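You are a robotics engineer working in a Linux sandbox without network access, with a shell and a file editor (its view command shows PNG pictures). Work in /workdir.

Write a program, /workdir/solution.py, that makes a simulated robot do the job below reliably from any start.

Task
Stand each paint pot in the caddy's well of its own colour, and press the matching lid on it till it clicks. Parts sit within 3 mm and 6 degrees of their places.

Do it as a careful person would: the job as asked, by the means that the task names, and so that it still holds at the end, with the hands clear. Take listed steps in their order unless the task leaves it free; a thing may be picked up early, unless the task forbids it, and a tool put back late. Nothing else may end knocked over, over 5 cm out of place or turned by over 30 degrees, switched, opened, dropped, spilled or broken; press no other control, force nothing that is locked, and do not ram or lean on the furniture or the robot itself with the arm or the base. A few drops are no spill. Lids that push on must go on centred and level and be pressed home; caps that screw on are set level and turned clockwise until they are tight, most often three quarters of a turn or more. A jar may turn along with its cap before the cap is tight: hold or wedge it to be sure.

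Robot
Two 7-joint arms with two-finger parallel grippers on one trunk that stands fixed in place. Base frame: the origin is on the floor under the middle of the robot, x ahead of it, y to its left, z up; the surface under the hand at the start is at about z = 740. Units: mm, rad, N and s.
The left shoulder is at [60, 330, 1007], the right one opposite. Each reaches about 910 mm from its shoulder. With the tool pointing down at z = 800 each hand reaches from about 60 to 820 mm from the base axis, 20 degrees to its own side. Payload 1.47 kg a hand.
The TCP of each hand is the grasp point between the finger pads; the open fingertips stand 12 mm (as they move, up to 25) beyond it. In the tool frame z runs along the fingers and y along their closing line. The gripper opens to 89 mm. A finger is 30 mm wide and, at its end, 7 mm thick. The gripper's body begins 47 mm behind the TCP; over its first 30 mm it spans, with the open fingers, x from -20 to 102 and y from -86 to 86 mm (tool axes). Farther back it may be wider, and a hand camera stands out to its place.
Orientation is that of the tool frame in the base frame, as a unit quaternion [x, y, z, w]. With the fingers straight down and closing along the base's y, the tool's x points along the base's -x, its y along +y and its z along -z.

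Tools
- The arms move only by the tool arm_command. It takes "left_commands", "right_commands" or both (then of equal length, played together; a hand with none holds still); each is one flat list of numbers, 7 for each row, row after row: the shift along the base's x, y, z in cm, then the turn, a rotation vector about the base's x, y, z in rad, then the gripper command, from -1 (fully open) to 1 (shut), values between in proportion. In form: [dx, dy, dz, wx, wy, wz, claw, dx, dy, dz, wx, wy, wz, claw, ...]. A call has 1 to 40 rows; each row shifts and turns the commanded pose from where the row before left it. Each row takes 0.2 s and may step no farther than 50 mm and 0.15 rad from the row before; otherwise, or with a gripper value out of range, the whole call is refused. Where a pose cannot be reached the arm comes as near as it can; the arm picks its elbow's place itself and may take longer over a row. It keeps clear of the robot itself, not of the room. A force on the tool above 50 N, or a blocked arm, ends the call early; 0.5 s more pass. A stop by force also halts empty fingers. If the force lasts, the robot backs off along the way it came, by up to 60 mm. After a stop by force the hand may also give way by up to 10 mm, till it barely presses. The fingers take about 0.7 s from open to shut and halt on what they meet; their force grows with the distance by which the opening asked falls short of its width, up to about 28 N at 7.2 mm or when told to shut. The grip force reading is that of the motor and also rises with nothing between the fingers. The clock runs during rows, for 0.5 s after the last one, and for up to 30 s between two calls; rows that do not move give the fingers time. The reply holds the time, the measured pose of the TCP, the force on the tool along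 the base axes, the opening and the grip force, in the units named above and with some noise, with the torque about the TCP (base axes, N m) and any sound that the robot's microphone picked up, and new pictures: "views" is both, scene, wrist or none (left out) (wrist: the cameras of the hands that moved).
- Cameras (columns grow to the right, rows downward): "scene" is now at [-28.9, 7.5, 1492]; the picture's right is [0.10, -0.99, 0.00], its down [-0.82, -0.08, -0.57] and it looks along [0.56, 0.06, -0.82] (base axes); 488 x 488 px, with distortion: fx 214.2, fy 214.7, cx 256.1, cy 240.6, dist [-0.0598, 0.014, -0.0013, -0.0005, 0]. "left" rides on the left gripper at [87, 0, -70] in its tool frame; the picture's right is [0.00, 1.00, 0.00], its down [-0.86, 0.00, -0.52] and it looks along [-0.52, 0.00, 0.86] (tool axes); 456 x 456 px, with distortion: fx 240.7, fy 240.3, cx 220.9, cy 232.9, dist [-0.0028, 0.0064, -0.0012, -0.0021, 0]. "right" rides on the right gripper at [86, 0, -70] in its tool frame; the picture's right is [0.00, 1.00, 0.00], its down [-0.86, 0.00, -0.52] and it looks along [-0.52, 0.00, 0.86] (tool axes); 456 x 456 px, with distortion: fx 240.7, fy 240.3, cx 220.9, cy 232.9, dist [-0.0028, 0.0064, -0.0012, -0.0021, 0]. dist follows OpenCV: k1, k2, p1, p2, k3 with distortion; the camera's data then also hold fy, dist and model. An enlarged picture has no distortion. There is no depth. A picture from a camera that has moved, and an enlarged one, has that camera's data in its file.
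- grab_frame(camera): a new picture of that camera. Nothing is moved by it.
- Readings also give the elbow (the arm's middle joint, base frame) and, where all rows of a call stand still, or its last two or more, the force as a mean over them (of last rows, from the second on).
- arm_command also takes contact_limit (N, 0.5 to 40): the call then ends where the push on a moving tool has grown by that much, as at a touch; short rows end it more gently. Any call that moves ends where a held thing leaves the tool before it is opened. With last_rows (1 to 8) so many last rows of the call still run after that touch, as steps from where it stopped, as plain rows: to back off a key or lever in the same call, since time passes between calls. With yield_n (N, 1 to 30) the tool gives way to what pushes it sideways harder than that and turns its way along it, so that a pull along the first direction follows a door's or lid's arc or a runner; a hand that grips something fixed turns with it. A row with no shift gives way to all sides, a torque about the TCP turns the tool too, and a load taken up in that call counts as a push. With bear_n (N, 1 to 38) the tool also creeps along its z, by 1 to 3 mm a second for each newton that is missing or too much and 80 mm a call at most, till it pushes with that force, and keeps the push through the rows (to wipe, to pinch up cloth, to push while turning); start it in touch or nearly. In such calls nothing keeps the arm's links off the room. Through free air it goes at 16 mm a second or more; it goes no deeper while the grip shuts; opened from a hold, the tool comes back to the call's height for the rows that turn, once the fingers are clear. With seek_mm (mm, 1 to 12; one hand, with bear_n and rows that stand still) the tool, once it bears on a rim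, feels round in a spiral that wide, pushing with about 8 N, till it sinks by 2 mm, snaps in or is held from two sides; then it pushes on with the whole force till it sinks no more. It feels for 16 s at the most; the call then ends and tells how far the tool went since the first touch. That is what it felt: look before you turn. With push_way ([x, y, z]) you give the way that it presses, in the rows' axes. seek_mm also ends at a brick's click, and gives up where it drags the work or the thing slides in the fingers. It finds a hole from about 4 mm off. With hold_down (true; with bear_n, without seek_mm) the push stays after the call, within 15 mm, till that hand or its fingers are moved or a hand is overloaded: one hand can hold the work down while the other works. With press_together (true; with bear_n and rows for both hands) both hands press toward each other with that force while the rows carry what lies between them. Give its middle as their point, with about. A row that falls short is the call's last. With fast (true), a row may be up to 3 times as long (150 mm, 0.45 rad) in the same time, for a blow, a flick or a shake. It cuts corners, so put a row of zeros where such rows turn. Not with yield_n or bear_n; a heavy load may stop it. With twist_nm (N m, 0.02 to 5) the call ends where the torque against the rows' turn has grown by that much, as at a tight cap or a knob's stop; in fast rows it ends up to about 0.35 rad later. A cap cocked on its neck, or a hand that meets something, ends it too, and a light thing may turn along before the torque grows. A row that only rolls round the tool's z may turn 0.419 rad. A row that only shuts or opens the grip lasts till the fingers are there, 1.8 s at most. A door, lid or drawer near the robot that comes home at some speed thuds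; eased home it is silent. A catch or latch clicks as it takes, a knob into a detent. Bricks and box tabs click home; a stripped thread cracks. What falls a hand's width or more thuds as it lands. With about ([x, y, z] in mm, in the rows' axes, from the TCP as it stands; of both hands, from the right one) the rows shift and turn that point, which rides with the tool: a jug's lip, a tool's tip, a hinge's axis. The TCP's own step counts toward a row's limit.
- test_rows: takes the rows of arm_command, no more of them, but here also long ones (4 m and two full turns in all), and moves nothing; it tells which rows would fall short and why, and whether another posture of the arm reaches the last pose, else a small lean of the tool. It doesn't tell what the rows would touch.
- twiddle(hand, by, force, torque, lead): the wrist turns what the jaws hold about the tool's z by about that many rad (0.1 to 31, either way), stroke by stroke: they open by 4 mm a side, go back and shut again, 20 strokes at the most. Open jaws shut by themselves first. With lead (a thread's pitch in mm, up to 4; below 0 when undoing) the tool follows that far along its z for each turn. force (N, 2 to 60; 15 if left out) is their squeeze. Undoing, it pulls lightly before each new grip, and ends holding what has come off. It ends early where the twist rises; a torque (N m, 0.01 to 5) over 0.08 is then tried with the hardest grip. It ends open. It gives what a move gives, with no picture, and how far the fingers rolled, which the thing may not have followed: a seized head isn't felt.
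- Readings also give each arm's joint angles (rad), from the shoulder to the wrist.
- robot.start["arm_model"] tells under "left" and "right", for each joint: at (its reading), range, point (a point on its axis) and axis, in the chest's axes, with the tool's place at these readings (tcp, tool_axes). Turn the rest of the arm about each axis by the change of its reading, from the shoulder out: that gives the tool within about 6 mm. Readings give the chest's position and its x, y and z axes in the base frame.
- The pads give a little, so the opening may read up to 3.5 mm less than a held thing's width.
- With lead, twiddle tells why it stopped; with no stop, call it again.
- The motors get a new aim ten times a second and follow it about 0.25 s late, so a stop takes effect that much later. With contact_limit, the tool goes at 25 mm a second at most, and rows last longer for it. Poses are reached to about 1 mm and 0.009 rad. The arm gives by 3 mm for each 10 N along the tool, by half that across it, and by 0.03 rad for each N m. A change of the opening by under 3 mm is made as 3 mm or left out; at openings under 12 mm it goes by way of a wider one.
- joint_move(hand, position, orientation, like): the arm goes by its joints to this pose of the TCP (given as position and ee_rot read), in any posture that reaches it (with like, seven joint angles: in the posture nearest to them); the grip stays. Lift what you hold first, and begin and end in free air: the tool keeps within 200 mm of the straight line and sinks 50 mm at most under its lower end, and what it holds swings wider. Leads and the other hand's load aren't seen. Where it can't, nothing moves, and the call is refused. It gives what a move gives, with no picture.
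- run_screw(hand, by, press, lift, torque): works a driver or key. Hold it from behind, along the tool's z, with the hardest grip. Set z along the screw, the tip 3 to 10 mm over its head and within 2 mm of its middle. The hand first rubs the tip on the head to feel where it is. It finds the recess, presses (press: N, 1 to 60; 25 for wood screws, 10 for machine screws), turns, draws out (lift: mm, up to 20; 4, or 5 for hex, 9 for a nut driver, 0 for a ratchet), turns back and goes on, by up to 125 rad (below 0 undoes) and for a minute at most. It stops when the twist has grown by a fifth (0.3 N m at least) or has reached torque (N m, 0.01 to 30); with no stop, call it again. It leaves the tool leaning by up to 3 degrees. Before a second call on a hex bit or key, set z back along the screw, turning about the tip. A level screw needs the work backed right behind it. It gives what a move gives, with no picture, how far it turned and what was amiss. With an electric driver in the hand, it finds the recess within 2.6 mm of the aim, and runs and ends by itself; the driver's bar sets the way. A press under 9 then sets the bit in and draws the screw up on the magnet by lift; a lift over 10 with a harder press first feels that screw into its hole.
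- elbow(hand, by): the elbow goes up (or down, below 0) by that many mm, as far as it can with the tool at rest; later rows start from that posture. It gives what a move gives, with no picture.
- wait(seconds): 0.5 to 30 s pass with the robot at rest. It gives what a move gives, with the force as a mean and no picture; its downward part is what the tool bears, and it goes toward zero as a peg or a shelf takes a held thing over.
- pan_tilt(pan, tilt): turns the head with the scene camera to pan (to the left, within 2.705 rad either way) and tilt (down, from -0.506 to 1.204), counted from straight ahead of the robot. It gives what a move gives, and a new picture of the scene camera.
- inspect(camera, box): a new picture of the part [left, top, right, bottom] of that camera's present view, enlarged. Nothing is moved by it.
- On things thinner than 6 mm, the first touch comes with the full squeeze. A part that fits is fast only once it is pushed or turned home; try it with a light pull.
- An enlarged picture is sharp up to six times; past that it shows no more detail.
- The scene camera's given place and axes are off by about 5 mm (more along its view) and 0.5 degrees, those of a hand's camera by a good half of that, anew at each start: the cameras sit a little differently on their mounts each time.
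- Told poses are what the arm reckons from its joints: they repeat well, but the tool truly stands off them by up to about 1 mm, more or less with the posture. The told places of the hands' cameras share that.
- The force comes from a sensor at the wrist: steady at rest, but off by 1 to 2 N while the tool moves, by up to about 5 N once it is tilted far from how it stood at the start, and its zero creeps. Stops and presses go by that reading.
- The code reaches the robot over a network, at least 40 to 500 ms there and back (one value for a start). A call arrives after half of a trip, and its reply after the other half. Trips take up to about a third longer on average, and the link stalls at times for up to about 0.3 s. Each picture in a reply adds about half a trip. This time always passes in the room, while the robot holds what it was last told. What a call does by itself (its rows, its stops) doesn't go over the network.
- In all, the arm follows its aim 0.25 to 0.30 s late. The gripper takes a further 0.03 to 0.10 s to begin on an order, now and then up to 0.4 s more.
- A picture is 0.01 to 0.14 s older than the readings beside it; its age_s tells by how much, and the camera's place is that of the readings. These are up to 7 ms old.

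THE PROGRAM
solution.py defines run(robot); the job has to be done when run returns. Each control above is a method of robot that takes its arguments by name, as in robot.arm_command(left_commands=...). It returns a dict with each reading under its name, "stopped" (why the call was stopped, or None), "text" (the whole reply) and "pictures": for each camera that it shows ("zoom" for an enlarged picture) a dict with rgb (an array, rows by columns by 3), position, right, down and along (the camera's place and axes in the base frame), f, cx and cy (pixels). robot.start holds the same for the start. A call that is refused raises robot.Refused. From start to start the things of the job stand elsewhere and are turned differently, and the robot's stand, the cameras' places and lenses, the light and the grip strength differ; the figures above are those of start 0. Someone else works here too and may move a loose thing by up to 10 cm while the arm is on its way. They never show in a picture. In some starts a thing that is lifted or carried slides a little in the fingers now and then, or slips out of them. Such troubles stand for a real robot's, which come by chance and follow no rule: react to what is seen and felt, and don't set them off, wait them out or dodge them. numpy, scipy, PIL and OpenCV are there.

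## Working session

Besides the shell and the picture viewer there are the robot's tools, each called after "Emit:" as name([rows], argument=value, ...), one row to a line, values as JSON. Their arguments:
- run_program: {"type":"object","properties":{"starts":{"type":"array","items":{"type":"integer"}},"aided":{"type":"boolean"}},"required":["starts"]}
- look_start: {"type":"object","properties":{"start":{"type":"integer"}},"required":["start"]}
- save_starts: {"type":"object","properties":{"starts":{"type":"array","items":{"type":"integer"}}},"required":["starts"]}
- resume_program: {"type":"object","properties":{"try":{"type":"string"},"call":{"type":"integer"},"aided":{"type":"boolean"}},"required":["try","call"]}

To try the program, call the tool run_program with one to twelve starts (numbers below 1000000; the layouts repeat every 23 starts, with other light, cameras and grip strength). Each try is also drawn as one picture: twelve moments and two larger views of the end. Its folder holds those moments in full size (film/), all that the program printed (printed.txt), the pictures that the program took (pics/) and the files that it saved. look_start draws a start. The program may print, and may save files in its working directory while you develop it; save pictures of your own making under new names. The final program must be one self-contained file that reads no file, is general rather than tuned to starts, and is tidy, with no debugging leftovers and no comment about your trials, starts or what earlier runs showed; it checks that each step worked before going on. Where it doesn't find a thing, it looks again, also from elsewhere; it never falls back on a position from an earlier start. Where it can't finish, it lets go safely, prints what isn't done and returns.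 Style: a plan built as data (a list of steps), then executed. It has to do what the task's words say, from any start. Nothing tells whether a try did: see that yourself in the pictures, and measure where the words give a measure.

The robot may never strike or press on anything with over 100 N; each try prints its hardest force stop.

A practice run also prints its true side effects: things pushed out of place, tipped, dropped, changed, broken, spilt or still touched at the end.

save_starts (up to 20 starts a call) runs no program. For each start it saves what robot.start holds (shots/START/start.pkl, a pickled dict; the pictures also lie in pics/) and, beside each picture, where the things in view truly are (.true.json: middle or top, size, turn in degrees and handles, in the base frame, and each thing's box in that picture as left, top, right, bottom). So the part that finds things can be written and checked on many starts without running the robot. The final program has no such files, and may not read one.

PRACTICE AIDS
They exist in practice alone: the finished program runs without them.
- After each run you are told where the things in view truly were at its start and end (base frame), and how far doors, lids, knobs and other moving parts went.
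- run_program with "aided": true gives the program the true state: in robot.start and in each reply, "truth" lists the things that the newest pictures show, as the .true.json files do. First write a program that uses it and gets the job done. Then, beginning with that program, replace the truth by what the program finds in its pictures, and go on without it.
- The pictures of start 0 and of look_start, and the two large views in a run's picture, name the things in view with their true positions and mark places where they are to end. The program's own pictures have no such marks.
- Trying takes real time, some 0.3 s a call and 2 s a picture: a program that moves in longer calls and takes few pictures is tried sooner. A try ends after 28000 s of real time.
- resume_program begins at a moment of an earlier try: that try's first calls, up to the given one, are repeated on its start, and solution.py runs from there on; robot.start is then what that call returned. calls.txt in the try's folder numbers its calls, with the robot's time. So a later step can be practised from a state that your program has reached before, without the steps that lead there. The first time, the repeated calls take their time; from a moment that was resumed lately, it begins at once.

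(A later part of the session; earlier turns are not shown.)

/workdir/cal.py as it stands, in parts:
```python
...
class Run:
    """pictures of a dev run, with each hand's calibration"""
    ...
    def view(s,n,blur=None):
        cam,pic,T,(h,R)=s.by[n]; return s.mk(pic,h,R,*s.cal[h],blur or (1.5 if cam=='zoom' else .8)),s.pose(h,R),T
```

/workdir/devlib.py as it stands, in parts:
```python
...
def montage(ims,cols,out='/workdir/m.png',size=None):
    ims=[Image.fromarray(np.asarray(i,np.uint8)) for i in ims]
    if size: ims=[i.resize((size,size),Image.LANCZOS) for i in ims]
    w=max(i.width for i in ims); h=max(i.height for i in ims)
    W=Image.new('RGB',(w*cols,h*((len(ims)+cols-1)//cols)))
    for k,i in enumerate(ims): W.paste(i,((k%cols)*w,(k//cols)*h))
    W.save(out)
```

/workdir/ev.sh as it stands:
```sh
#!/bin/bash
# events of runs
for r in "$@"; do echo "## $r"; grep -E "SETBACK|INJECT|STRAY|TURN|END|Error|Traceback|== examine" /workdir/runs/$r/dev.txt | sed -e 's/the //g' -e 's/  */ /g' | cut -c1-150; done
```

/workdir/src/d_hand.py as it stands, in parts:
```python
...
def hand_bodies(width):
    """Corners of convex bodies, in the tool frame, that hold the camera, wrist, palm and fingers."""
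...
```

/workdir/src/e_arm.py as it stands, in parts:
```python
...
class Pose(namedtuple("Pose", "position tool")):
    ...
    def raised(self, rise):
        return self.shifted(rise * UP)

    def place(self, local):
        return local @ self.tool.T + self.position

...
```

```bash
cd /workdir && ./ev.sh 017_start19 017_start22 017_start24 | cut -c1-140
```

```text
## 017_start19
34 SETBACK yellow pot isn't where it was
43 == examine yellow pot [766.7 144.8 759. ]
55 STRAY yellow pot [769.7 147.8 773. ] [768.1 147. 759.8] slant 2.6 score 0.87 err [0.1 0. 0.8] 0
97 INJECT caddy 77.05251413182901
122 INJECT flip purple pot
126 SETBACK injected drop of purple pot
136 == examine purple pot [599. 419. 755.]
148 STRAY purple pot [599. 422. 761.] [599.1 423. 757.9] slant 90.3 score 0.95 err [ 0.1 0. -0.1] 90
148 TURN left [106.9 -24.3] [ 5. -0. 23.4]
160 == examine purple pot [600. 300. 759.9]
172 STRAY purple pot [600. 300. 764.] [598.8 299.5 759.9] slant 2.7 score 0.95 err [-0.2 -0.5 0.9] 0
218 INJECT drop green pot
221 SETBACK injected drop of green pot
230 == examine green pot [726.8 -61.8 771. ]
242 STRAY green pot [726.8 -64.8 758. ] [726.1 -61.1 747.2] slant 6.5 score 0.73 err [ 377.1 -297.1 729.2] 90
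242 TURN right [45. 12.3] [-11. 0. 23.4]
245 SETBACK something is in way of right hand
255 == examine green pot [726.7 -61.9 771. ]
267 STRAY green pot [726.7 -61.9 758. ] [726. -60.9 747.3] slant 6.7 score 0.72 err [ 377. -296.9 729.3] 90
267 TURN right [41.8 12.4] [-11. 0. 23.4]
270 SETBACK something is in way of right hand
280 == examine green pot [726.8 -61.8 771. ]
292 STRAY green pot [726.8 -61.8 758. ] [725.8 -61. 747.3] slant 6.3 score 0.72 err [ 376.8 -297. 729.3] 90
292 TURN right [39.3 16.6] [-11. 0. 23.4]
295 SETBACK something is in way of right hand
305 == examine green pot [726.8 -61.8 771. ]
317 STRAY green pot [726.8 -61.8 758. ] [726.5 -63.1 744.5] slant 6.5 score 0.70 err [ 377.5 -299.1 726.5] 90
317 TURN left [-43.6 22.7] [-11. 0. 23.4]
322 SETBACK something is in way of left hand
368 INJECT drop orange lid
371 SETBACK injected drop of orange lid
380 == examine orange lid [635. 11. 755.]
392 STRAY orange lid [620. 14. 770.] [620.9 13.1 771.9] slant 3.6 score 0.93 err [ 0.9 -0.9 -0.1] 0
392 TURN left [-57.5 0.1] [ 0. -0. 22.8]
404 == examine orange lid [480. 20. 746.1]
416 STRAY orange lid [480. 20. 758.] [479.6 20.2 745.3] slant 10.7 score 1.05 err [ 0.6 0.2 -0.7] 0
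416 TURN left [-54.1 -10.3] [ 0. -0. 19.8]
429 == examine orange lid [480. 20. 746.1]
441 STRAY orange lid [483. 20. 758.] [480.6 20.4 745.7] slant 10.8 score 1.04 err [ 0.6 -0.6 -0.3] 0
441 TURN right [58.1 4.7] [-0. -0. 19.8]
456 == examine orange lid [480. 20. 746.3]
470 STRAY orange lid [483. 20. 758.] [480.2 20.1 746.7] slant 3.9 score 1.07 err [ 0.2 -0.9 0.7] 0
508 INJECT drop red lid
511 SETBACK injected drop of red lid
520 == examine red lid [ 680. -121. 755.]
532 STRAY red lid [ 647. -115. 779.] [ 648.8 -114.8 784.1] slant 38.9 score 1.02 err [ 0.8 -0.8 0.1] 40
532 TURN right [47.8 19.1] [-11. -0. 19.8]
544 == examine red lid [ 500. -180. 747.8]
556 STRAY red lid [ 503. -180. 758.] [ 500.8 -179.2 746.1] slant 5.3 score 1.08 err [ 0.8 -0.2 0.1] 0
590 SETBACK something is in way of right hand
600 == examine purple lid [ 881.8 -376.9 746. ]
608 STRAY purple lid [ 833.8 -424.9 746. ] [ 825.2 -431.8 748.1] slant 131.5 score 0.34 err [-55.8 -53.8 2.1] 0
608 == examine purple lid [ 851. -280. 755.]
620 STRAY purple lid [ 818. -271. 782.] [ 814.3 -258.6 785.9] slant 78.8 score 0.43 err [-66.7 119.4 39.9] 0
620 == examine purple lid [ 640.6 -142. 789. ]
632 STRAY purple lid [ 640.6 -139. 767. ] [ 637.5 -137.2 769.4] slant 165.2 score 0.57 err [-243.5 240.8 23.4] 0
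643 == examine purple lid [866. -97. 755.]
657 STRAY purple lid [ 839. -121. 788.] [ 838.1 -109.7 794.6] slant 113.8 score 0.50 err [-42.9 268.3 48.6] 0
657 SETBACK purple lid isn't to be seen
666 == examine purple lid [ 881.8 -376.9 746. ]
674 STRAY purple lid [ 833.8 -424.9 746. ] [ 825.4 -431.8 747.9] slant 131.6 score 0.34 err [-55.6 -53.8 1.9] 0
674 == examine purple lid [ 640.5 -142. 789. ]
686 STRAY purple lid [ 640.5 -139. 767. ] [ 635.8 -137.8 769.2] slant 165.3 score 0.56 err [-245.2 240.2 23.2] 0
686 == examine purple lid [ 884. -127. 755.]
698 STRAY purple lid [ 842. -118. 791.] [ 845.1 -113.3 797.5] slant 90.7 score 0.53 err [-35.9 264.7 51.5] 0
709 == examine purple lid [866. -97. 755.]
723 STRAY purple lid [ 839. -121. 788.] [ 838.2 -109.4 794.2] slant 112.4 score 0.49 err [-42.8 268.6 48.2] 0
723 == examine purple lid [ 842. -259. 755.]
735 STRAY purple lid [ 818. -271. 779.] [ 814.8 -262.7 788.4] slant 81.0 score 0.45 err [-66.2 115.3 42.4] 0
735 SETBACK purple lid isn't to be seen
744 == examine purple lid [ 881.8 -377. 746. ]
752 STRAY purple lid [ 833.8 -425. 746. ] [ 828.5 -432. 748.2] slant 131.1 score 0.35 err [-52.5 -54. 2.2] 0
752 == examine purple lid [ 640.6 -142. 789. ]
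764 STRAY purple lid [ 637.6 -139. 767. ] [ 635.8 -137.6 768.9] slant 164.5 score 0.57 err [-245.2 240.4 22.9] 0
764 == examine purple lid [ 851. -280. 755.]
776 STRAY purple lid [ 818. -268. 779.] [ 827. -263.8 782.1] slant 96.5 score 0.41 err [-54. 114.2 36.1] 0
787 == examine purple lid [869. -97. 755.]
801 STRAY purple lid [ 839. -121. 791.] [ 843.1 -112.4 796.7] slant 87.0 score 0.52 err [-37.9 265.6 50.7] 0
801 SETBACK purple lid isn't to be seen
810 == examine purple lid [ 881.8 -376.9 746. ]
818 STRAY purple lid [ 833.8 -424.9 746. ] [ 825.1 -431.6 748.3] slant 131.2 score 0.35 err [-55.9 -53.6 2.3] 0
818 == examine purple lid [ 640.5 -142. 789. ]
830 STRAY purple lid [ 640.5 -139. 767. ] [ 642.7 -139.4 776.5] slant 19.3 score 0.55 err [-238.3 238.6 30.5] 0
830 == examine purple lid [ 884. -127. 755.]
842 STRAY purple lid [ 842. -118. 791.] [ 844.7 -114.8 798.8] slant 91.4 score 0.54 err [-36.3 263.2 52.8] 0
853 == examine purple lid [866. -97. 755.]
867 STRAY purple lid [ 839. -121. 788.] [ 838.9 -109. 793.4] slant 111.9 score 0.50 err [-42.1 269. 47.4] 0
867 == examine purple lid [ 842. -259. 755.]
879 STRAY purple lid [ 818. -271. 779.] [ 815.8 -258.9 782.7] slant 80.4 score 0.47 err [-65.2 119.1 36.7] 0
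879 SETBACK purple lid isn't to be seen
917 END real 4654 cpu 421 mem 256
## 017_start22
39 INJECT drop yellow pot
42 SETBACK injected drop of yellow pot
51 == examine yellow pot [689. -28. 755.]
63 STRAY yellow pot [698. 5. 767.] [703. 9.6 761.4] slant 135.8 score 0.50 err [ 33. 36.6 -23.6] 0
63 == examine yellow pot [702.4 13.5 771. ]
77 STRAY yellow pot [702.4 19.5 764. ] [702.6 14.9 751.6] slant 5.3 score 0.61 err [ 32.6 41.9 -33.4] 0
77 == examine yellow pot [968. -73. 755.]
94 == examine yellow pot [626. 503. 755.]
106 STRAY yellow pot [629. 506. 758.] [628.1 508.2 748.2] slant 153.0 score 0.55 err [-41.9 535.2 -36.8] 0
106 SETBACK yellow pot isn't to be seen
115 == examine yellow pot [689. -28. 755.]
127 STRAY yellow pot [698. 5. 767.] [704. 10.4 762. ] slant 141.5 score 0.51 err [ 34. 37.4 -23. ] 0
127 == examine yellow pot [626. 503. 755.]
141 STRAY yellow pot [629. 506. 758.] [628.4 508.6 749.3] slant 155.2 score 0.56 err [-41.6 535.6 -35.7] 0
141 == examine yellow pot [702.4 13.4 771. ]
153 STRAY yellow pot [702.4 19.4 764. ] [702.8 14.4 751.4] slant 5.7 score 0.62 err [ 32.8 41.4 -33.6] 0
166 == examine yellow pot [ 611. -163. 755.]
180 STRAY yellow pot [ 563. -211. 746.] [ 608.6 -142.8 751.5] slant 97.5 score 0.39 err [ -61.4 -115.8 -33.5] 0
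180 SETBACK yellow pot isn't to be seen
189 == examine yellow pot [689. -28. 755.]
201 STRAY yellow pot [698. 5. 767.] [704.1 10.3 761.6] slant 143.9 score 0.51 err [ 34.1 37.3 -23.4] 0
201 == examine yellow pot [702.4 13.4 771. ]
215 STRAY yellow pot [702.4 19.4 764. ] [702.9 14.7 751.2] slant 5.1 score 0.62 err [ 32.9 41.7 -33.8] 0
215 == examine yellow pot [ 953. -229. 755.]
230 STRAY yellow pot [ 905. -277. 746.] [ 898.5 -258.7 720.9] slant 96.1 score 0.23 err [ 228.5 -231.7 -64.1] 0
241 == examine yellow pot [626. 503. 755.]
253 STRAY yellow pot [629. 506. 758.] [628.6 508.7 749.3] slant 155.1 score 0.55 err [-41.4 535.7 -35.7] 0
253 SETBACK yellow pot isn't to be seen
262 == examine yellow pot [689. -28. 755.]
274 STRAY yellow pot [698. 5. 767.] [703.8 10.2 761.5] slant 144.0 score 0.52 err [ 33.8 37.2 -23.5] 0
274 == examine yellow pot [629. 503. 755.]
288 STRAY yellow pot [629. 506. 758.] [628.4 508.4 750. ] slant 155.3 score 0.55 err [-41.6 535.4 -35. ] 0
288 == examine yellow pot [702.4 13.4 771. ]
300 STRAY yellow pot [702.4 19.4 764. ] [702.4 14.5 751.4] slant 3.8 score 0.61 err [ 32.4 41.5 -33.6] 0
313 SETBACK yellow pot isn't to be seen
330 INJECT lie orange pot
334 SETBACK injected drop of orange pot
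345 == examine orange pot [401.9 -2.4 759. ]
357 STRAY orange pot [401.9 6.6 770. ] [400.2 -1.6 759.9] slant 0.1 score 0.92 err [1.2 0.4 0.9] 0
424 INJECT caddy 86.24901329934389
424 SETBACK blue pot doesn't go into its place
440 == examine blue pot [404. 420.4 759. ]
452 STRAY blue pot [401. 420.4 764. ] [400.7 419.9 759. ] slant 1.5 score 0.95 err [-0.3 0.9 -0. ] 0
594 SETBACK blue lid isn't where it was
604 == examine blue lid [ 533. -193.6 746. ]
616 STRAY blue lid [ 536. -193.6 758. ] [ 533.1 -194.3 746.3] slant 4.1 score 1.05 err [0.1 0.7 0.3] 0
624 INJECT drop blue lid
627 SETBACK injected drop of blue lid
636 == examine blue lid [635. -88. 755.]
648 STRAY blue lid [623. -85. 770.] [624.3 -86. 772.5] slant 4.4 score 1.03 err [0.3 0. 0.5] 0
648 TURN left [-77.6 -0. ] [ 5. 0. 22.8]
663 == examine blue lid [460. 40. 746.]
675 STRAY blue lid [463. 40. 758.] [460.6 40.4 746.1] slant 1.4 score 0.97 err [-0.4 1.4 0.1] 0
711 INJECT drop green lid
714 SETBACK injected drop of green lid
724 == examine green lid [650. -73. 755.]
736 STRAY green lid [635. -70. 770.] [633.3 -71.1 771.3] slant 177.5 score 1.06 err [ 0.3 -0.1 -0.7] 180
736 TURN left [-40.8 62.5] [-11. -0. 22.8]
751 == examine green lid [460. -60. 808.9]
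766 STRAY green lid [448. -90. 758.] [444.4 -93.2 747. ] slant 0.3 score 1.02 err [0.4 0.8 1. ] 0
794 END real 4242 cpu 296 mem 254
## 017_start24
56 INJECT lie orange pot
60 SETBACK injected drop of orange pot
71 == examine orange pot [530.1 289.6 759. ]
83 STRAY orange pot [524.1 286.6 764. ] [524.8 288.2 759.3] slant 0.8 score 0.96 err [-0.2 0.2 0.3] 0
125 INJECT drop purple pot
128 SETBACK injected drop of purple pot
137 == examine purple pot [650. -58. 755.]
149 STRAY purple pot [623. -58. 785.] [623.8 -58.4 784.4] slant 91.0 score 0.93 err [-0.2 -0.4 0.4] 90
149 TURN right [52.4 46. ] [ 0. -0. 23.4]
162 == examine purple pot [ 620. -340. 759.3]
174 STRAY purple pot [ 620. -340. 764.] [ 619.4 -339. 758.7] slant 1.7 score 0.91 err [-0.6 0. -0.3] 0
182 INJECT caddy 48.422112357795925
184 SETBACK purple pot slipped out of fingers
193 == examine purple pot [ 668. -190. 755.]
205 STRAY purple pot [ 668. -184. 761.] [ 665.5 -185.1 758.4] slant 90.1 score 0.95 err [-0.5 -0.1 0.4] 90
205 TURN left [-73.4 33.1] [-5. -0. 15.4]
221 == examine purple pot [640. 220. 762.8]
233 STRAY purple pot [640. 220. 764.] [638.8 219.8 759. ] slant 1.6 score 1.02 err [-1.2 -0.2 0. ] 0
253 SETBACK blue pot isn't where it was
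262 == examine blue pot [766. 83.8 759. ]
274 STRAY blue pot [763. 86.8 764. ] [763.4 84.4 759.2] slant 2.1 score 1.00 err [-1.6 0.4 0.2] 0
370 INJECT drop red lid
373 SETBACK injected drop of red lid
382 == examine red lid [590. 41. 755.]
394 STRAY red lid [593. 68. 770.] [599.6 80.3 762.4] slant 35.6 score 0.51 err [ 25.6 30.3 -21.6] 38
394 == examine red lid [598.9 72.1 789. ]
406 STRAY red lid [595.9 72.1 767. ] [598.7 80.2 769.1] slant 167.3 score 0.49 err [ 24.7 30.2 -14.9] 38
406 == examine red lid [878. -58. 755.]
420 STRAY red lid [848. -55. 776.] [847.4 -63.1 784.3] slant 96.8 score 0.52 err [ 273.4 -113.1 0.3] 38
431 == examine red lid [869. -28. 755.]
445 STRAY red lid [848. -55. 773.] [846.9 -63.3 784.7] slant 94.5 score 0.52 err [ 272.9 -113.3 0.7] 38
445 == examine red lid [629. 419. 755.]
459 STRAY red lid [626. 419. 758.] [628.3 419.4 753.2] slant 21.2 score 0.75 err [ 54.3 369.4 -30.8] 38
459 SETBACK red lid isn't to be seen
468 == examine red lid [590. 41. 755.]
480 STRAY red lid [593. 68. 770.] [599.4 80.1 762.6] slant 36.0 score 0.51 err [ 25.4 30.1 -21.4] 38
480 == examine red lid [632. 422. 755.]
492 STRAY red lid [629. 422. 758.] [627.6 420.6 752.2] slant 173.5 score 0.76 err [ 53.6 370.6 -31.8] 38
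492 == examine red lid [539. 419. 755.]
504 STRAY red lid [539. 419. 755.] [538.1 420.5 740.9] slant 49.0 score 0.55 err [-35.9 370.5 -43.1] 38
518 == examine red lid [598.9 72.1 789. ]
530 STRAY red lid [595.9 72.1 767. ] [599. 80.4 769.3] slant 166.9 score 0.49 err [ 25. 30.4 -14.7] 38
530 SETBACK red lid isn't to be seen
539 == examine red lid [590. 41. 755.]
551 STRAY red lid [593. 68. 770.] [599.7 80.2 762.6] slant 35.8 score 0.51 err [ 25.7 30.2 -21.4] 38
551 == examine red lid [598.9 72.1 789. ]
563 STRAY red lid [595.9 72.1 767. ] [599.4 80.7 769. ] slant 166.5 score 0.48 err [ 25.4 30.7 -15. ] 38
563 == examine red lid [632. 422. 755.]
575 STRAY red lid [626. 422. 758.] [627.5 420.6 751.6] slant 156.2 score 0.75 err [ 53.5 370.6 -32.4] 38
588 == examine red lid [872. -28. 755.]
602 STRAY red lid [848. -55. 776.] [847.1 -63.1 785.4] slant 94.9 score 0.52 err [ 273.1 -113.1 1.4] 38
602 SETBACK red lid isn't to be seen
611 == examine red lid [590. 41. 755.]
623 STRAY red lid [593. 68. 770.] [599.9 80.4 762.8] slant 35.9 score 0.53 err [ 25.9 30.4 -21.2] 38
623 == examine red lid [598.9 72.1 789. ]
635 STRAY red lid [595.9 72.1 767. ] [599.3 80.3 768.8] slant 168.8 score 0.50 err [ 25.3 30.3 -15.2] 38
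635 == examine red lid [878. -58. 755.]
649 STRAY red lid [848. -55. 776.] [847.7 -63.9 785.1] slant 97.8 score 0.51 err [ 273.7 -113.9 1.1] 38
660 == examine red lid [869. -28. 755.]
674 STRAY red lid [848. -55. 776.] [846.8 -62.8 786.5] slant 94.8 score 0.53 err [ 272.8 -112.8 2.5] 38
674 == examine red lid [629. 419. 755.]
688 STRAY red lid [629. 422. 758.] [627.6 420.2 752. ] slant 174.3 score 0.72 err [ 53.6 370.2 -32. ] 38
688 SETBACK red lid isn't to be seen
754 INJECT drop green lid
757 SETBACK injected drop of green lid
766 == examine green lid [650. 11. 755.]
778 STRAY green lid [632. 8. 776.] [632.7 10. 772.3] slant 2.7 score 0.82 err [-0.3 1. 0.3] 0
778 TURN right [14.8 -0.4] [11. -0. 22.8]
792 == examine green lid [440. 0. 746.]
804 STRAY green lid [440. 0. 758.] [439.7 0.4 746.6] slant 3.7 score 1.05 err [-0.3 0.4 0.6] 0
832 END real 3725 cpu 317 mem 253
```

```bash
cd /workdir && sed -n '/^8[3-9] /,/^11[0-9] /p' runs/017_start24/dev.txt | cut -c1-170 | head -60; echo ....; grep -n "orange" runs/017_start24/dev.txt | cut -c1-170
```

```text
83 STRAY the orange pot [524.1 286.6 764. ] [524.8 288.2 759.3] slant 0.8 score 0.96 err [-0.2  0.2  0.3] 0
83 GRIP left 0
85   l a 10  [524.4, 288.9, 837.7] F [0.2, -0.1, 0.0] w 52.0 t 142.7  
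86   l a 2  [524.7, 288.6, 838.5] F [0.3, -0.1, 0.1] w 52.0 t 143.7  
86 FIT the orange pot 2 [526.  288.1 759. ] lean 0.0 score 0.94 err [1.  0.1 0. ] 0
87   l a 6 ['contact_limit'] [526.5, 288.2, 810.3] F [0.2, 0.1, 0.4] w 52.0 t 145.7  
88   l a 2  [526.1, 288.1, 810.3] F [0.4, 0.1, 0.1] w 52.0 t 146.7  
88 FIT the orange pot 2 [525.5 287.4 759. ] lean 0.0 score 0.84 err [ 0.5 -0.6  0. ] 0
89   l a 6 ['contact_limit'] [525.2, 287.6, 781.1] F [0.1, -0.4, 0.4] w 52.0 t 148.8  
90   l a 1  [525.2, 287.7, 781.2] F [0.2, -0.4, 0.4] w 35.2 t 150.0  
91   l a 5  [525.5, 287.8, 845.0] F [0.3, -0.3, -0.3] w 35.2 t 151.6  
93   l a 12  [626.5, 56.5, 844.8] F [0.1, 0.0, -0.5] w 35.2 t 154.8  
94   l a 2  [626.2, 57.3, 845.0] F [0.1, 0.1, -0.4] w 35.2 t 155.8  
95 FIT the orange pot 4 [626.6  57.5 822.6] lean 0.6 score 0.68 err [ 0.6  0.5 -0.4] 1
95 CADDY [626.8 -43.3 262. ] 158 []
95 CADDY [626.8 -43.3 262. ] 159 []
96   l a 2  [656.8, 42.3, 845.0] F [0.2, -0.2, -0.5] w 35.2 t 157.8  
97   l a 24 ['contact_limit'] [657.1, 42.0, 793.4] F [-0.3, -0.2, 0.6] w 35.2 t 163.3 ['stopped in row 24 (left hand): the force on the tool changed by as much as was ask
97 SHORT -0.0
98   l a 1  [657.1, 42.1, 793.3] F [0.1, -0.2, 0.1] w 44.4 t 164.3  
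99   l a 3  [656.1, 42.6, 827.7] F [-0.3, -0.4, -0.5] w 44.4 t 165.6  
100   l a 2  [656.9, 42.3, 828.3] F [0.1, -0.3, 0.2] w 44.4 t 166.6  
100 FIT the orange pot 4 [657.5  42.3 772.3] lean 2.7 score 0.67 err [0.5 0.3 1.3] 0
100 == stand_pot red
100 GRIP left 0
102   l a 4  [643.5, 211.7, 838.4] F [0.3, -0.5, 0.2] w 51.2 t 169.1  
103   l a 2  [643.9, 212.0, 838.1] F [0.3, -0.2, 0.1] w 51.2 t 170.1  
103 FIT the red pot 2 [640.4 211.9 759. ] lean 0.0 score 1.12 err [-0.6  0.9  0. ] 0
104   l a 6 ['contact_limit'] [639.8, 211.7, 810.8] F [0.2, -0.2, 0.3] w 51.2 t 172.1  
105   l a 2  [639.9, 211.8, 811.0] F [0.4, -0.2, 0.3] w 51.2 t 173.1  
105 FIT the red pot 2 [640.5 211.5 759. ] lean 0.0 score 1.10 err [-0.5  0.5  0. ] 0
106   l a 6 ['contact_limit'] [640.8, 211.8, 781.5] F [0.1, -0.4, 0.4] w 51.2 t 175.2  
107   l a 1  [640.9, 211.5, 781.8] F [0.1, -0.2, 0.4] w 36.0 t 176.8  
108   l a 5  [640.5, 211.4, 845.4] F [0.3, -0.5, -0.4] w 36.0 t 178.4  
110   l a 6  [568.0, 88.9, 846.2] F [0.2, 0.1, -0.5] w 36.0 t 180.4  
....
52:48 == stand_pot orange
56:51 FIT the orange pot 2 [772.9 221.3 759. ] lean 0.0 score 1.10 err [-0.1  0.3  0. ] 0
59:53 FIT the orange pot 2 [773.  221.4 759. ] lean 0.0 score 1.08 err [-0.   0.4  0. ] 0
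63:56 INJECT lie the orange pot
67:60 SETBACK injected drop of the orange pot
76:71 == stand_pot orange
77:71 == search the orange pot
78:71 == examine the orange pot [530.1 289.6 759. ]
85:83 STRAY the orange pot [524.1 286.6 764. ] [524.8 288.2 759.3] slant 0.8 score 0.96 err [-0.2  0.2  0.3] 0
89:86 FIT the orange pot 2 [526.  288.1 759. ] lean 0.0 score 0.94 err [1.  0.1 0. ] 0
92:88 FIT the orange pot 2 [525.5 287.4 759. ] lean 0.0 score 0.84 err [ 0.5 -0.6  0. ] 0
98:95 FIT the orange pot 4 [626.6  57.5 822.6] lean 0.6 score 0.68 err [ 0.6  0.5 -0.4] 1
107:100 FIT the orange pot 4 [657.5  42.3 772.3] lean 2.7 score 0.67 err [0.5 0.3 1.3] 0
361:335 == put_lid_on orange
365:338 FIT the orange lid 2 [ 724.4 -265.5  746. ] lean 0.0 score 1.16 err [0.4 0.5 0. ] 0
368:340 FIT the orange lid 2 [ 724.8 -265.8  746. ] lean 0.0 score 1.11 err [0.8 0.2 0. ] 0
374:347 FIT the orange lid 4 [641.6  11.5 809.8] lean 0.3 score 0.77 err [ 0.6  0.5 -0.2] 1
383:352 FIT the orange lid 4 [658.   43.1 789. ] lean 0.0 score 0.68 err [ 0.   0.1 -0. ] 0
```

```bash
cd /workdir && sed -n '/== put_lid_on purple/,/^609 /p' runs/017_start19/dev.txt | cut -c1-220 | head -50; cat cal.py; cat devlib.py
```

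```text
584 == put_lid_on purple
584 GRIP right 35
586   l a 12  [329.6, 478.7, 950.8] F [-1.5, 0.6, 0.3] w 0.0 t 1092.3  
588   r a 14  [877.8, -376.3, 842.8] F [-0.5, -0.1, 1.5] w 58.9 t 1096.9  
589   r a 2  [877.7, -376.4, 842.8] F [-1.0, -0.1, 1.4] w 58.9 t 1098.8  
589 FIT the purple lid 2 [ 881.9 -378.   746. ] lean 0.0 score 1.06 err [ 0.9 -0.   0. ] 0
590   r a 11 ['contact_limit'] [877.2, -376.4, 826.0] F [-1.3, 0.1, 1.0] w 58.9 t 1100.7 ['stopped in row 5 (right hand): the force on the tool changed by as much as was asked; the commanded pose now l'] 
590 SETBACK something is in the way of the right hand
590 == recover
591   r a 1  [877.3, -376.6, 830.4] F [-1.0, 0.2, 1.7] w 58.9 t 1101.6  
593   r a 14  [329.4, -478.1, 950.3] F [-0.6, 0.2, 0.8] w 58.9 t 1105.5  
600 == take_stock
600 CADDY [681.5 -29.5 271.5] 442 []
600 CADDY [681.5 -29.5 271.5] 443 []
600 STOCK {'purl': 1.11, 'blul': 1.13, 'grel': 1.11} [ 2.7 11.   0. ]
600 == put_lid_on purple
600 == search the purple lid
600 == examine the purple lid [ 881.8 -376.9  746. ]
602   r a 8  [602.9, -361.4, 860.7] F [-1.0, 0.5, 1.6] w 88.9 t 1112.8  
603   r a 2  [602.6, -361.5, 860.8] F [-1.3, 0.3, 1.4] w 88.9 t 1113.9  
606   r a 10  [737.9, -358.2, 867.4] F [-0.7, 0.1, 0.7] w 88.9 t 1118.0  
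607   r a 2  [737.9, -357.3, 866.0] F [-1.0, 0.2, 0.5] w 88.9 t 1119.9  
608 STRAY the purple lid [ 833.8 -424.9  746. ] [ 825.2 -431.8  748.1] slant 131.5 score 0.34 err [-55.8 -53.8   2.1] 0
608 == examine the purple lid [ 851. -280.  755.]
610   r a 10  [811.0, -281.8, 861.7] F [-0.9, 0.0, 1.4] w 88.9 t 1129.0  
611   r a 2  [811.0, -281.9, 861.7] F [-1.0, -0.3, 1.3] w 88.9 t 1130.1  
614   r a 10  [735.4, -299.6, 866.7] F [-1.2, 0.3, 0.9] w 88.9 t 1133.5  
615   r a 2  [735.4, -299.8, 866.4] F [-0.8, 0.3, 0.8] w 88.9 t 1134.6  
618   r a 18  [735.6, -274.6, 865.8] F [-1.1, 0.3, 0.9] w 88.9 t 1139.7  
619   r a 2  [735.6, -274.5, 866.1] F [-1.2, 0.4, 0.9] w 88.9 t 1140.8  
620 STRAY the purple lid [ 818. -271.  782.] [ 814.3 -258.6  785.9] slant 78.8 score 0.43 err [-66.7 119.4  39.9] 0
620 == examine the purple lid [ 640.6 -142.   789. ]
622   r a 8  [601.6, -154.4, 862.3] F [-1.3, -0.4, 1.6] w 88.9 t 1152.1  
623   r a 2  [602.0, -154.8, 862.1] F [-1.1, -0.1, 1.3] w 88.9 t 1153.2  
626   r a 10  [649.0, -151.2, 865.7] F [-0.5, -0.1, 0.9] w 88.9 t 1156.6  
627   r a 2  [648.9, -151.1, 866.1] F [-0.8, 0.4, 0.9] w 88.9 t 1157.7  
630   r a 18  [642.0, -129.6, 865.9] F [-0.5, 0.2, 1.3] w 88.9 t 1162.8  
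631   r a 2  [642.1, -129.5, 866.0] F [-0.8, 0.5, 1.0] w 88.9 t 1163.9  
632 STRAY the purple lid [ 640.6 -139.   767. ] [ 637.5 -137.2  769.4] slant 165.2 score 0.57 err [-243.5  240.8   23.4] 0
634   r a 12  [519.6, -300.4, 999.8] F [-0.5, 0.3, 1.6] w 88.9 t 1174.0  
635   r a 2  [519.9, -300.4, 1000.2] F [-0.7, 0.5, 1.5] w 88.9 t 1175.0  
637   r a 8  [519.7, -0.4, 1000.4] F [-1.0, 0.0, 1.3] w 88.9 t 1177.9  
638   r a 2  [519.4, -0.7, 1000.5] F [-1.1, 0.1, 1.5] w 88.9 t 1179.0  
640   r a 12  [328.8, -478.2, 949.9] F [-0.9, 0.6, 0.9] w 88.9 t 1182.5  
642   l a 6  [520.4, 300.6, 1000.4] F [-1.5, 1.3, 0.7] w 88.9 t 1185.5  
643   l a 2  [520.4, 300.2, 1000.4] F [-1.2, 1.4, 0.7] w 88.9 t 1187.4  
643 == examine the purple lid [866. -97. 755.]
645   l a 6  [329.7, 477.7, 949.6] F [-1.5, 1.1, 0.7] w 88.9 t 1190.0  
647   r a 14  [814.9, -114.2, 862.9] F [-1.2, 0.3, 1.1] w 88.9 t 1194.5  
648   r a 2  [814.6, -112.9, 861.7] F [-1.2, 0.3, 1.5] w 88.9 t 1196.4  
from devlib import *
import glob,os
ns=build(*[os.path.basename(f)[:-3] for f in sorted(glob.glob('/workdir/src/[a-z]_*.py'))]); globals().update(ns)
np.set_printoptions(precision=2,suppress=True,linewidth=200)
def part_of(name): return Part(name.split()[0],'lid' if 'lid' in name else 'pot')
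def name_of(p): return p.colour+(' paint pot' if p.kind=='pot' else ' pot lid')
def draw(v,part,s,box=60,scale=5):
    c=v.project(s.middle); x0,y0=(c-box).astype(int)
    M=np.float32([[scale,0,-x0*scale+(scale-1)/2],[0,scale,-y0*scale+(scale-1)/2]])
    im=cv2.warpAffine(v.picture['rgb'],M,(int(2*box*scale),)*2,flags=cv2.INTER_CUBIC)
    for P,o,se in contours(v.eye,part.shape,s.middle[None],s.axis[None]):
        if se[0]:
            for p in v.project(P[0]): cv2.circle(im,tuple((M@[*p,1]).round().astype(int).tolist()),1,(255,255,255) if o[0] else (0,0,0),-1)
    return im
class Run:
    """pictures of a dev run, with each hand's calibration"""
    def __init__(s,run):
        s.L=logs(run); s.cal={}; s.by={}; last=None
        for n,cam,pic,T,R in s.L:
            if cam in('left','right'): last=(cam,R)
            s.by[n]=(cam,pic,T,last)
        for h in('left','right'):
            E=[e for e in s.L if e[1]==h][:3]
            if len(E)<3: continue
            tint=table_tint(E[0][2]); V=[s.mk(e[2],h,e[4],tint,np.zeros(6),.8) for e in E]; p=E[0][2]; c=p['position']+p['along']*0
            cad=spot_caddy(V[:1],c[:2]-130,c[:2]+130); cad,m,_=fit_caddy(V,cad,True); s.cal[h]=(tint,m); s.caddy=cad
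    def pose(s,h,R): return Pose(np.array(R[h+'_position']),Rotation.from_quat(R[h+'_ee_rot']).as_matrix())
    def mk(s,pic,h,R,tint,m,blur):
        P=s.pose(h,R); return View(pic,tint,m,blur).without([P.place(c) for c in hand_bodies(R[h+'_width'])[2:]])
    def view(s,n,blur=None):
        cam,pic,T,(h,R)=s.by[n]; return s.mk(pic,h,R,*s.cal[h],blur or (1.5 if cam=='zoom' else .8)),s.pose(h,R),T
import pickle,numpy as np,cv2,time
from PIL import Image
def build(*parts):
    ns={}; exec(''.join(open(f'/workdir/src/{p}.py').read() for p in parts),ns); return ns
def logs(run):
    f=open(f'/workdir/runs/{run}/log.pkl','rb'); out=[]
    while True:
        try: out.append(pickle.load(f))
        except EOFError: break
    return out[0] if len(out)==1 else out
def montage(ims,cols,out='/workdir/m.png',size=None):
    ims=[Image.fromarray(np.asarray(i,np.uint8)) for i in ims]
    if size: ims=[i.resize((size,size),Image.LANCZOS) for i in ims]
    w=max(i.width for i in ims); h=max(i.height for i in ims)
    W=Image.new('RGB',(w*cols,h*((len(ims)+cols-1)//cols)))
    for k,i in enumerate(ims): W.paste(i,((k%cols)*w,(k//cols)*h))
    W.save(out)
```

```bash
cd /workdir && python - <<'E'
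from cal import *
R=Run('017_start19')
ims=[R.by[n][1]['rgb'] for n in (589,603,607,608)]
ims+= [R.by[n][1]['rgb'] for n in R.by if 594<=n<=600][:5:2]
montage(ims,4,size=456)
E
ls runs/017_start19/ runs/017_start19/film; grep -E "^59[01]\b" runs/017_start19/calls.txt | cut -c1-600
```

```text
runs/017_start19/:
calls.txt
dev.txt
film
film.png
log.pkl
pics
printed.txt
solution.py

runs/017_start19/film:
00_0s.png
01_50s.png
02_96s.png
03_183s.png
04_282s.png
05_449s.png
06_633s.png
07_761s.png
08_948s.png
09_1171s.png
10_1429s.png
11_1665s.png
590 1100.7 s arm_command
591 1101.6 s arm_command
```

View /workdir/m.png

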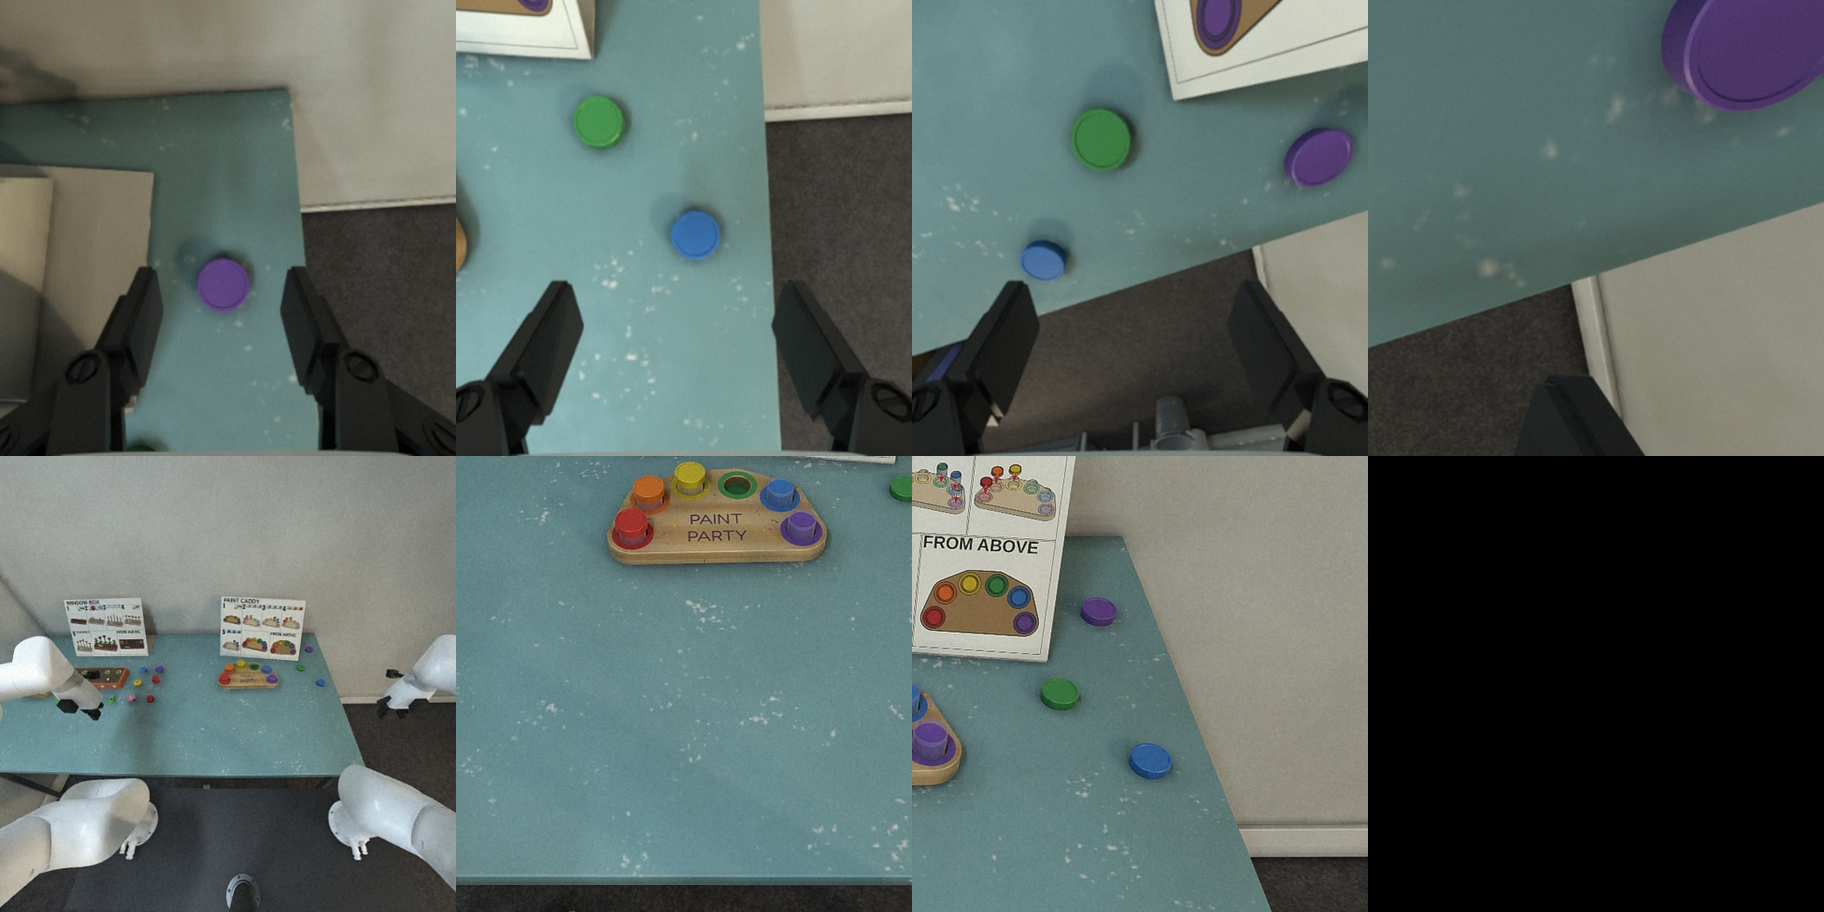

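```bash
cd /workdir && python - <<'E'
from cal import *
R=Run('017_start19')
def ray(v,px):
    p=v.picture; d=np.array([(px[0]-p['cx'])/p['f'],(px[1]-p['cy'])/p.get('fy',p['f']),1])@v.axes; return v.eye,d
def hit(v,px,z=740):
    e,d=ray(v,px); return e+d*(z-e[2])/d[2]
v,P,_=R.view(603); print('bottom right',hit(v,(592-456,58)),hit(v,(0,52)))
v,P,_=R.view(607); print('bottom right',hit(v,(1177-912,98)),hit(v,(455,61)))
v,P,_=R.view(589); print('foot',hit(v,(152,172)),hit(v,(145,270)), P.position, P.tool)
for b in hand_bodies(59): print(P.raised(-17).place(b)[P.raised(-17).place(b)[:,1].argsort()[-4:]].round().tolist())
print([ (n,R.by[n][0]) for n in R.by if 590<n<602])
Image.fromarray(R.by[594][1]['rgb'][120:260,200:340]).resize((980,980),Image.LANCZOS).save('m0.png')
montage([R.by[599][1]['rgb'],R.by[598][1]['rgb'],np.array(Image.open('m0.png')),R.by[589][1]['rgb']],2,size=700)
E
```

```text
bottom right [ 797.43 -297.87  740.  ] [ 809.37 -178.14  740.  ]
bottom right [ 796.39 -299.27  740.  ] [ 915.13 -327.06  740.  ]
foot [ 979.21 -323.84  740.  ] [ 896.  -314.6  740. ] [ 877.7 -376.4  842.8] [[ 0.82 -0.06  0.57]
 [-0.05 -1.   -0.03]
 [ 0.58 -0.   -0.82]]
[[932.0, -355.0, 942.0], [909.0, -354.0, 975.0], [899.0, -353.0, 919.0], [876.0, -352.0, 952.0]]
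[[892.0, -327.0, 934.0], [853.0, -325.0, 990.0], [785.0, -321.0, 858.0], [746.0, -319.0, 914.0]]
[[884.0, -327.0, 886.0], [864.0, -326.0, 914.0], [833.0, -324.0, 850.0], [813.0, -323.0, 879.0]]
[[900.0, -335.0, 824.0], [875.0, -334.0, 807.0], [881.0, -333.0, 851.0], [856.0, -332.0, 834.0]]
[[883.0, -329.0, 853.0], [855.0, -327.0, 833.0], [869.0, -298.0, 878.0], [838.0, -296.0, 856.0]]
[[876.0, -406.0, 851.0], [876.0, -406.0, 800.0], [871.0, -405.0, 807.0], [852.0, -404.0, 834.0]]
[[878.0, -406.0, 852.0], [862.0, -405.0, 878.0], [850.0, -404.0, 833.0], [831.0, -403.0, 856.0]]
[(594, 'scene'), (595, 'zoom'), (596, 'zoom'), (597, 'zoom'), (598, 'zoom'), (599, 'zoom'), (600, 'zoom')]
```

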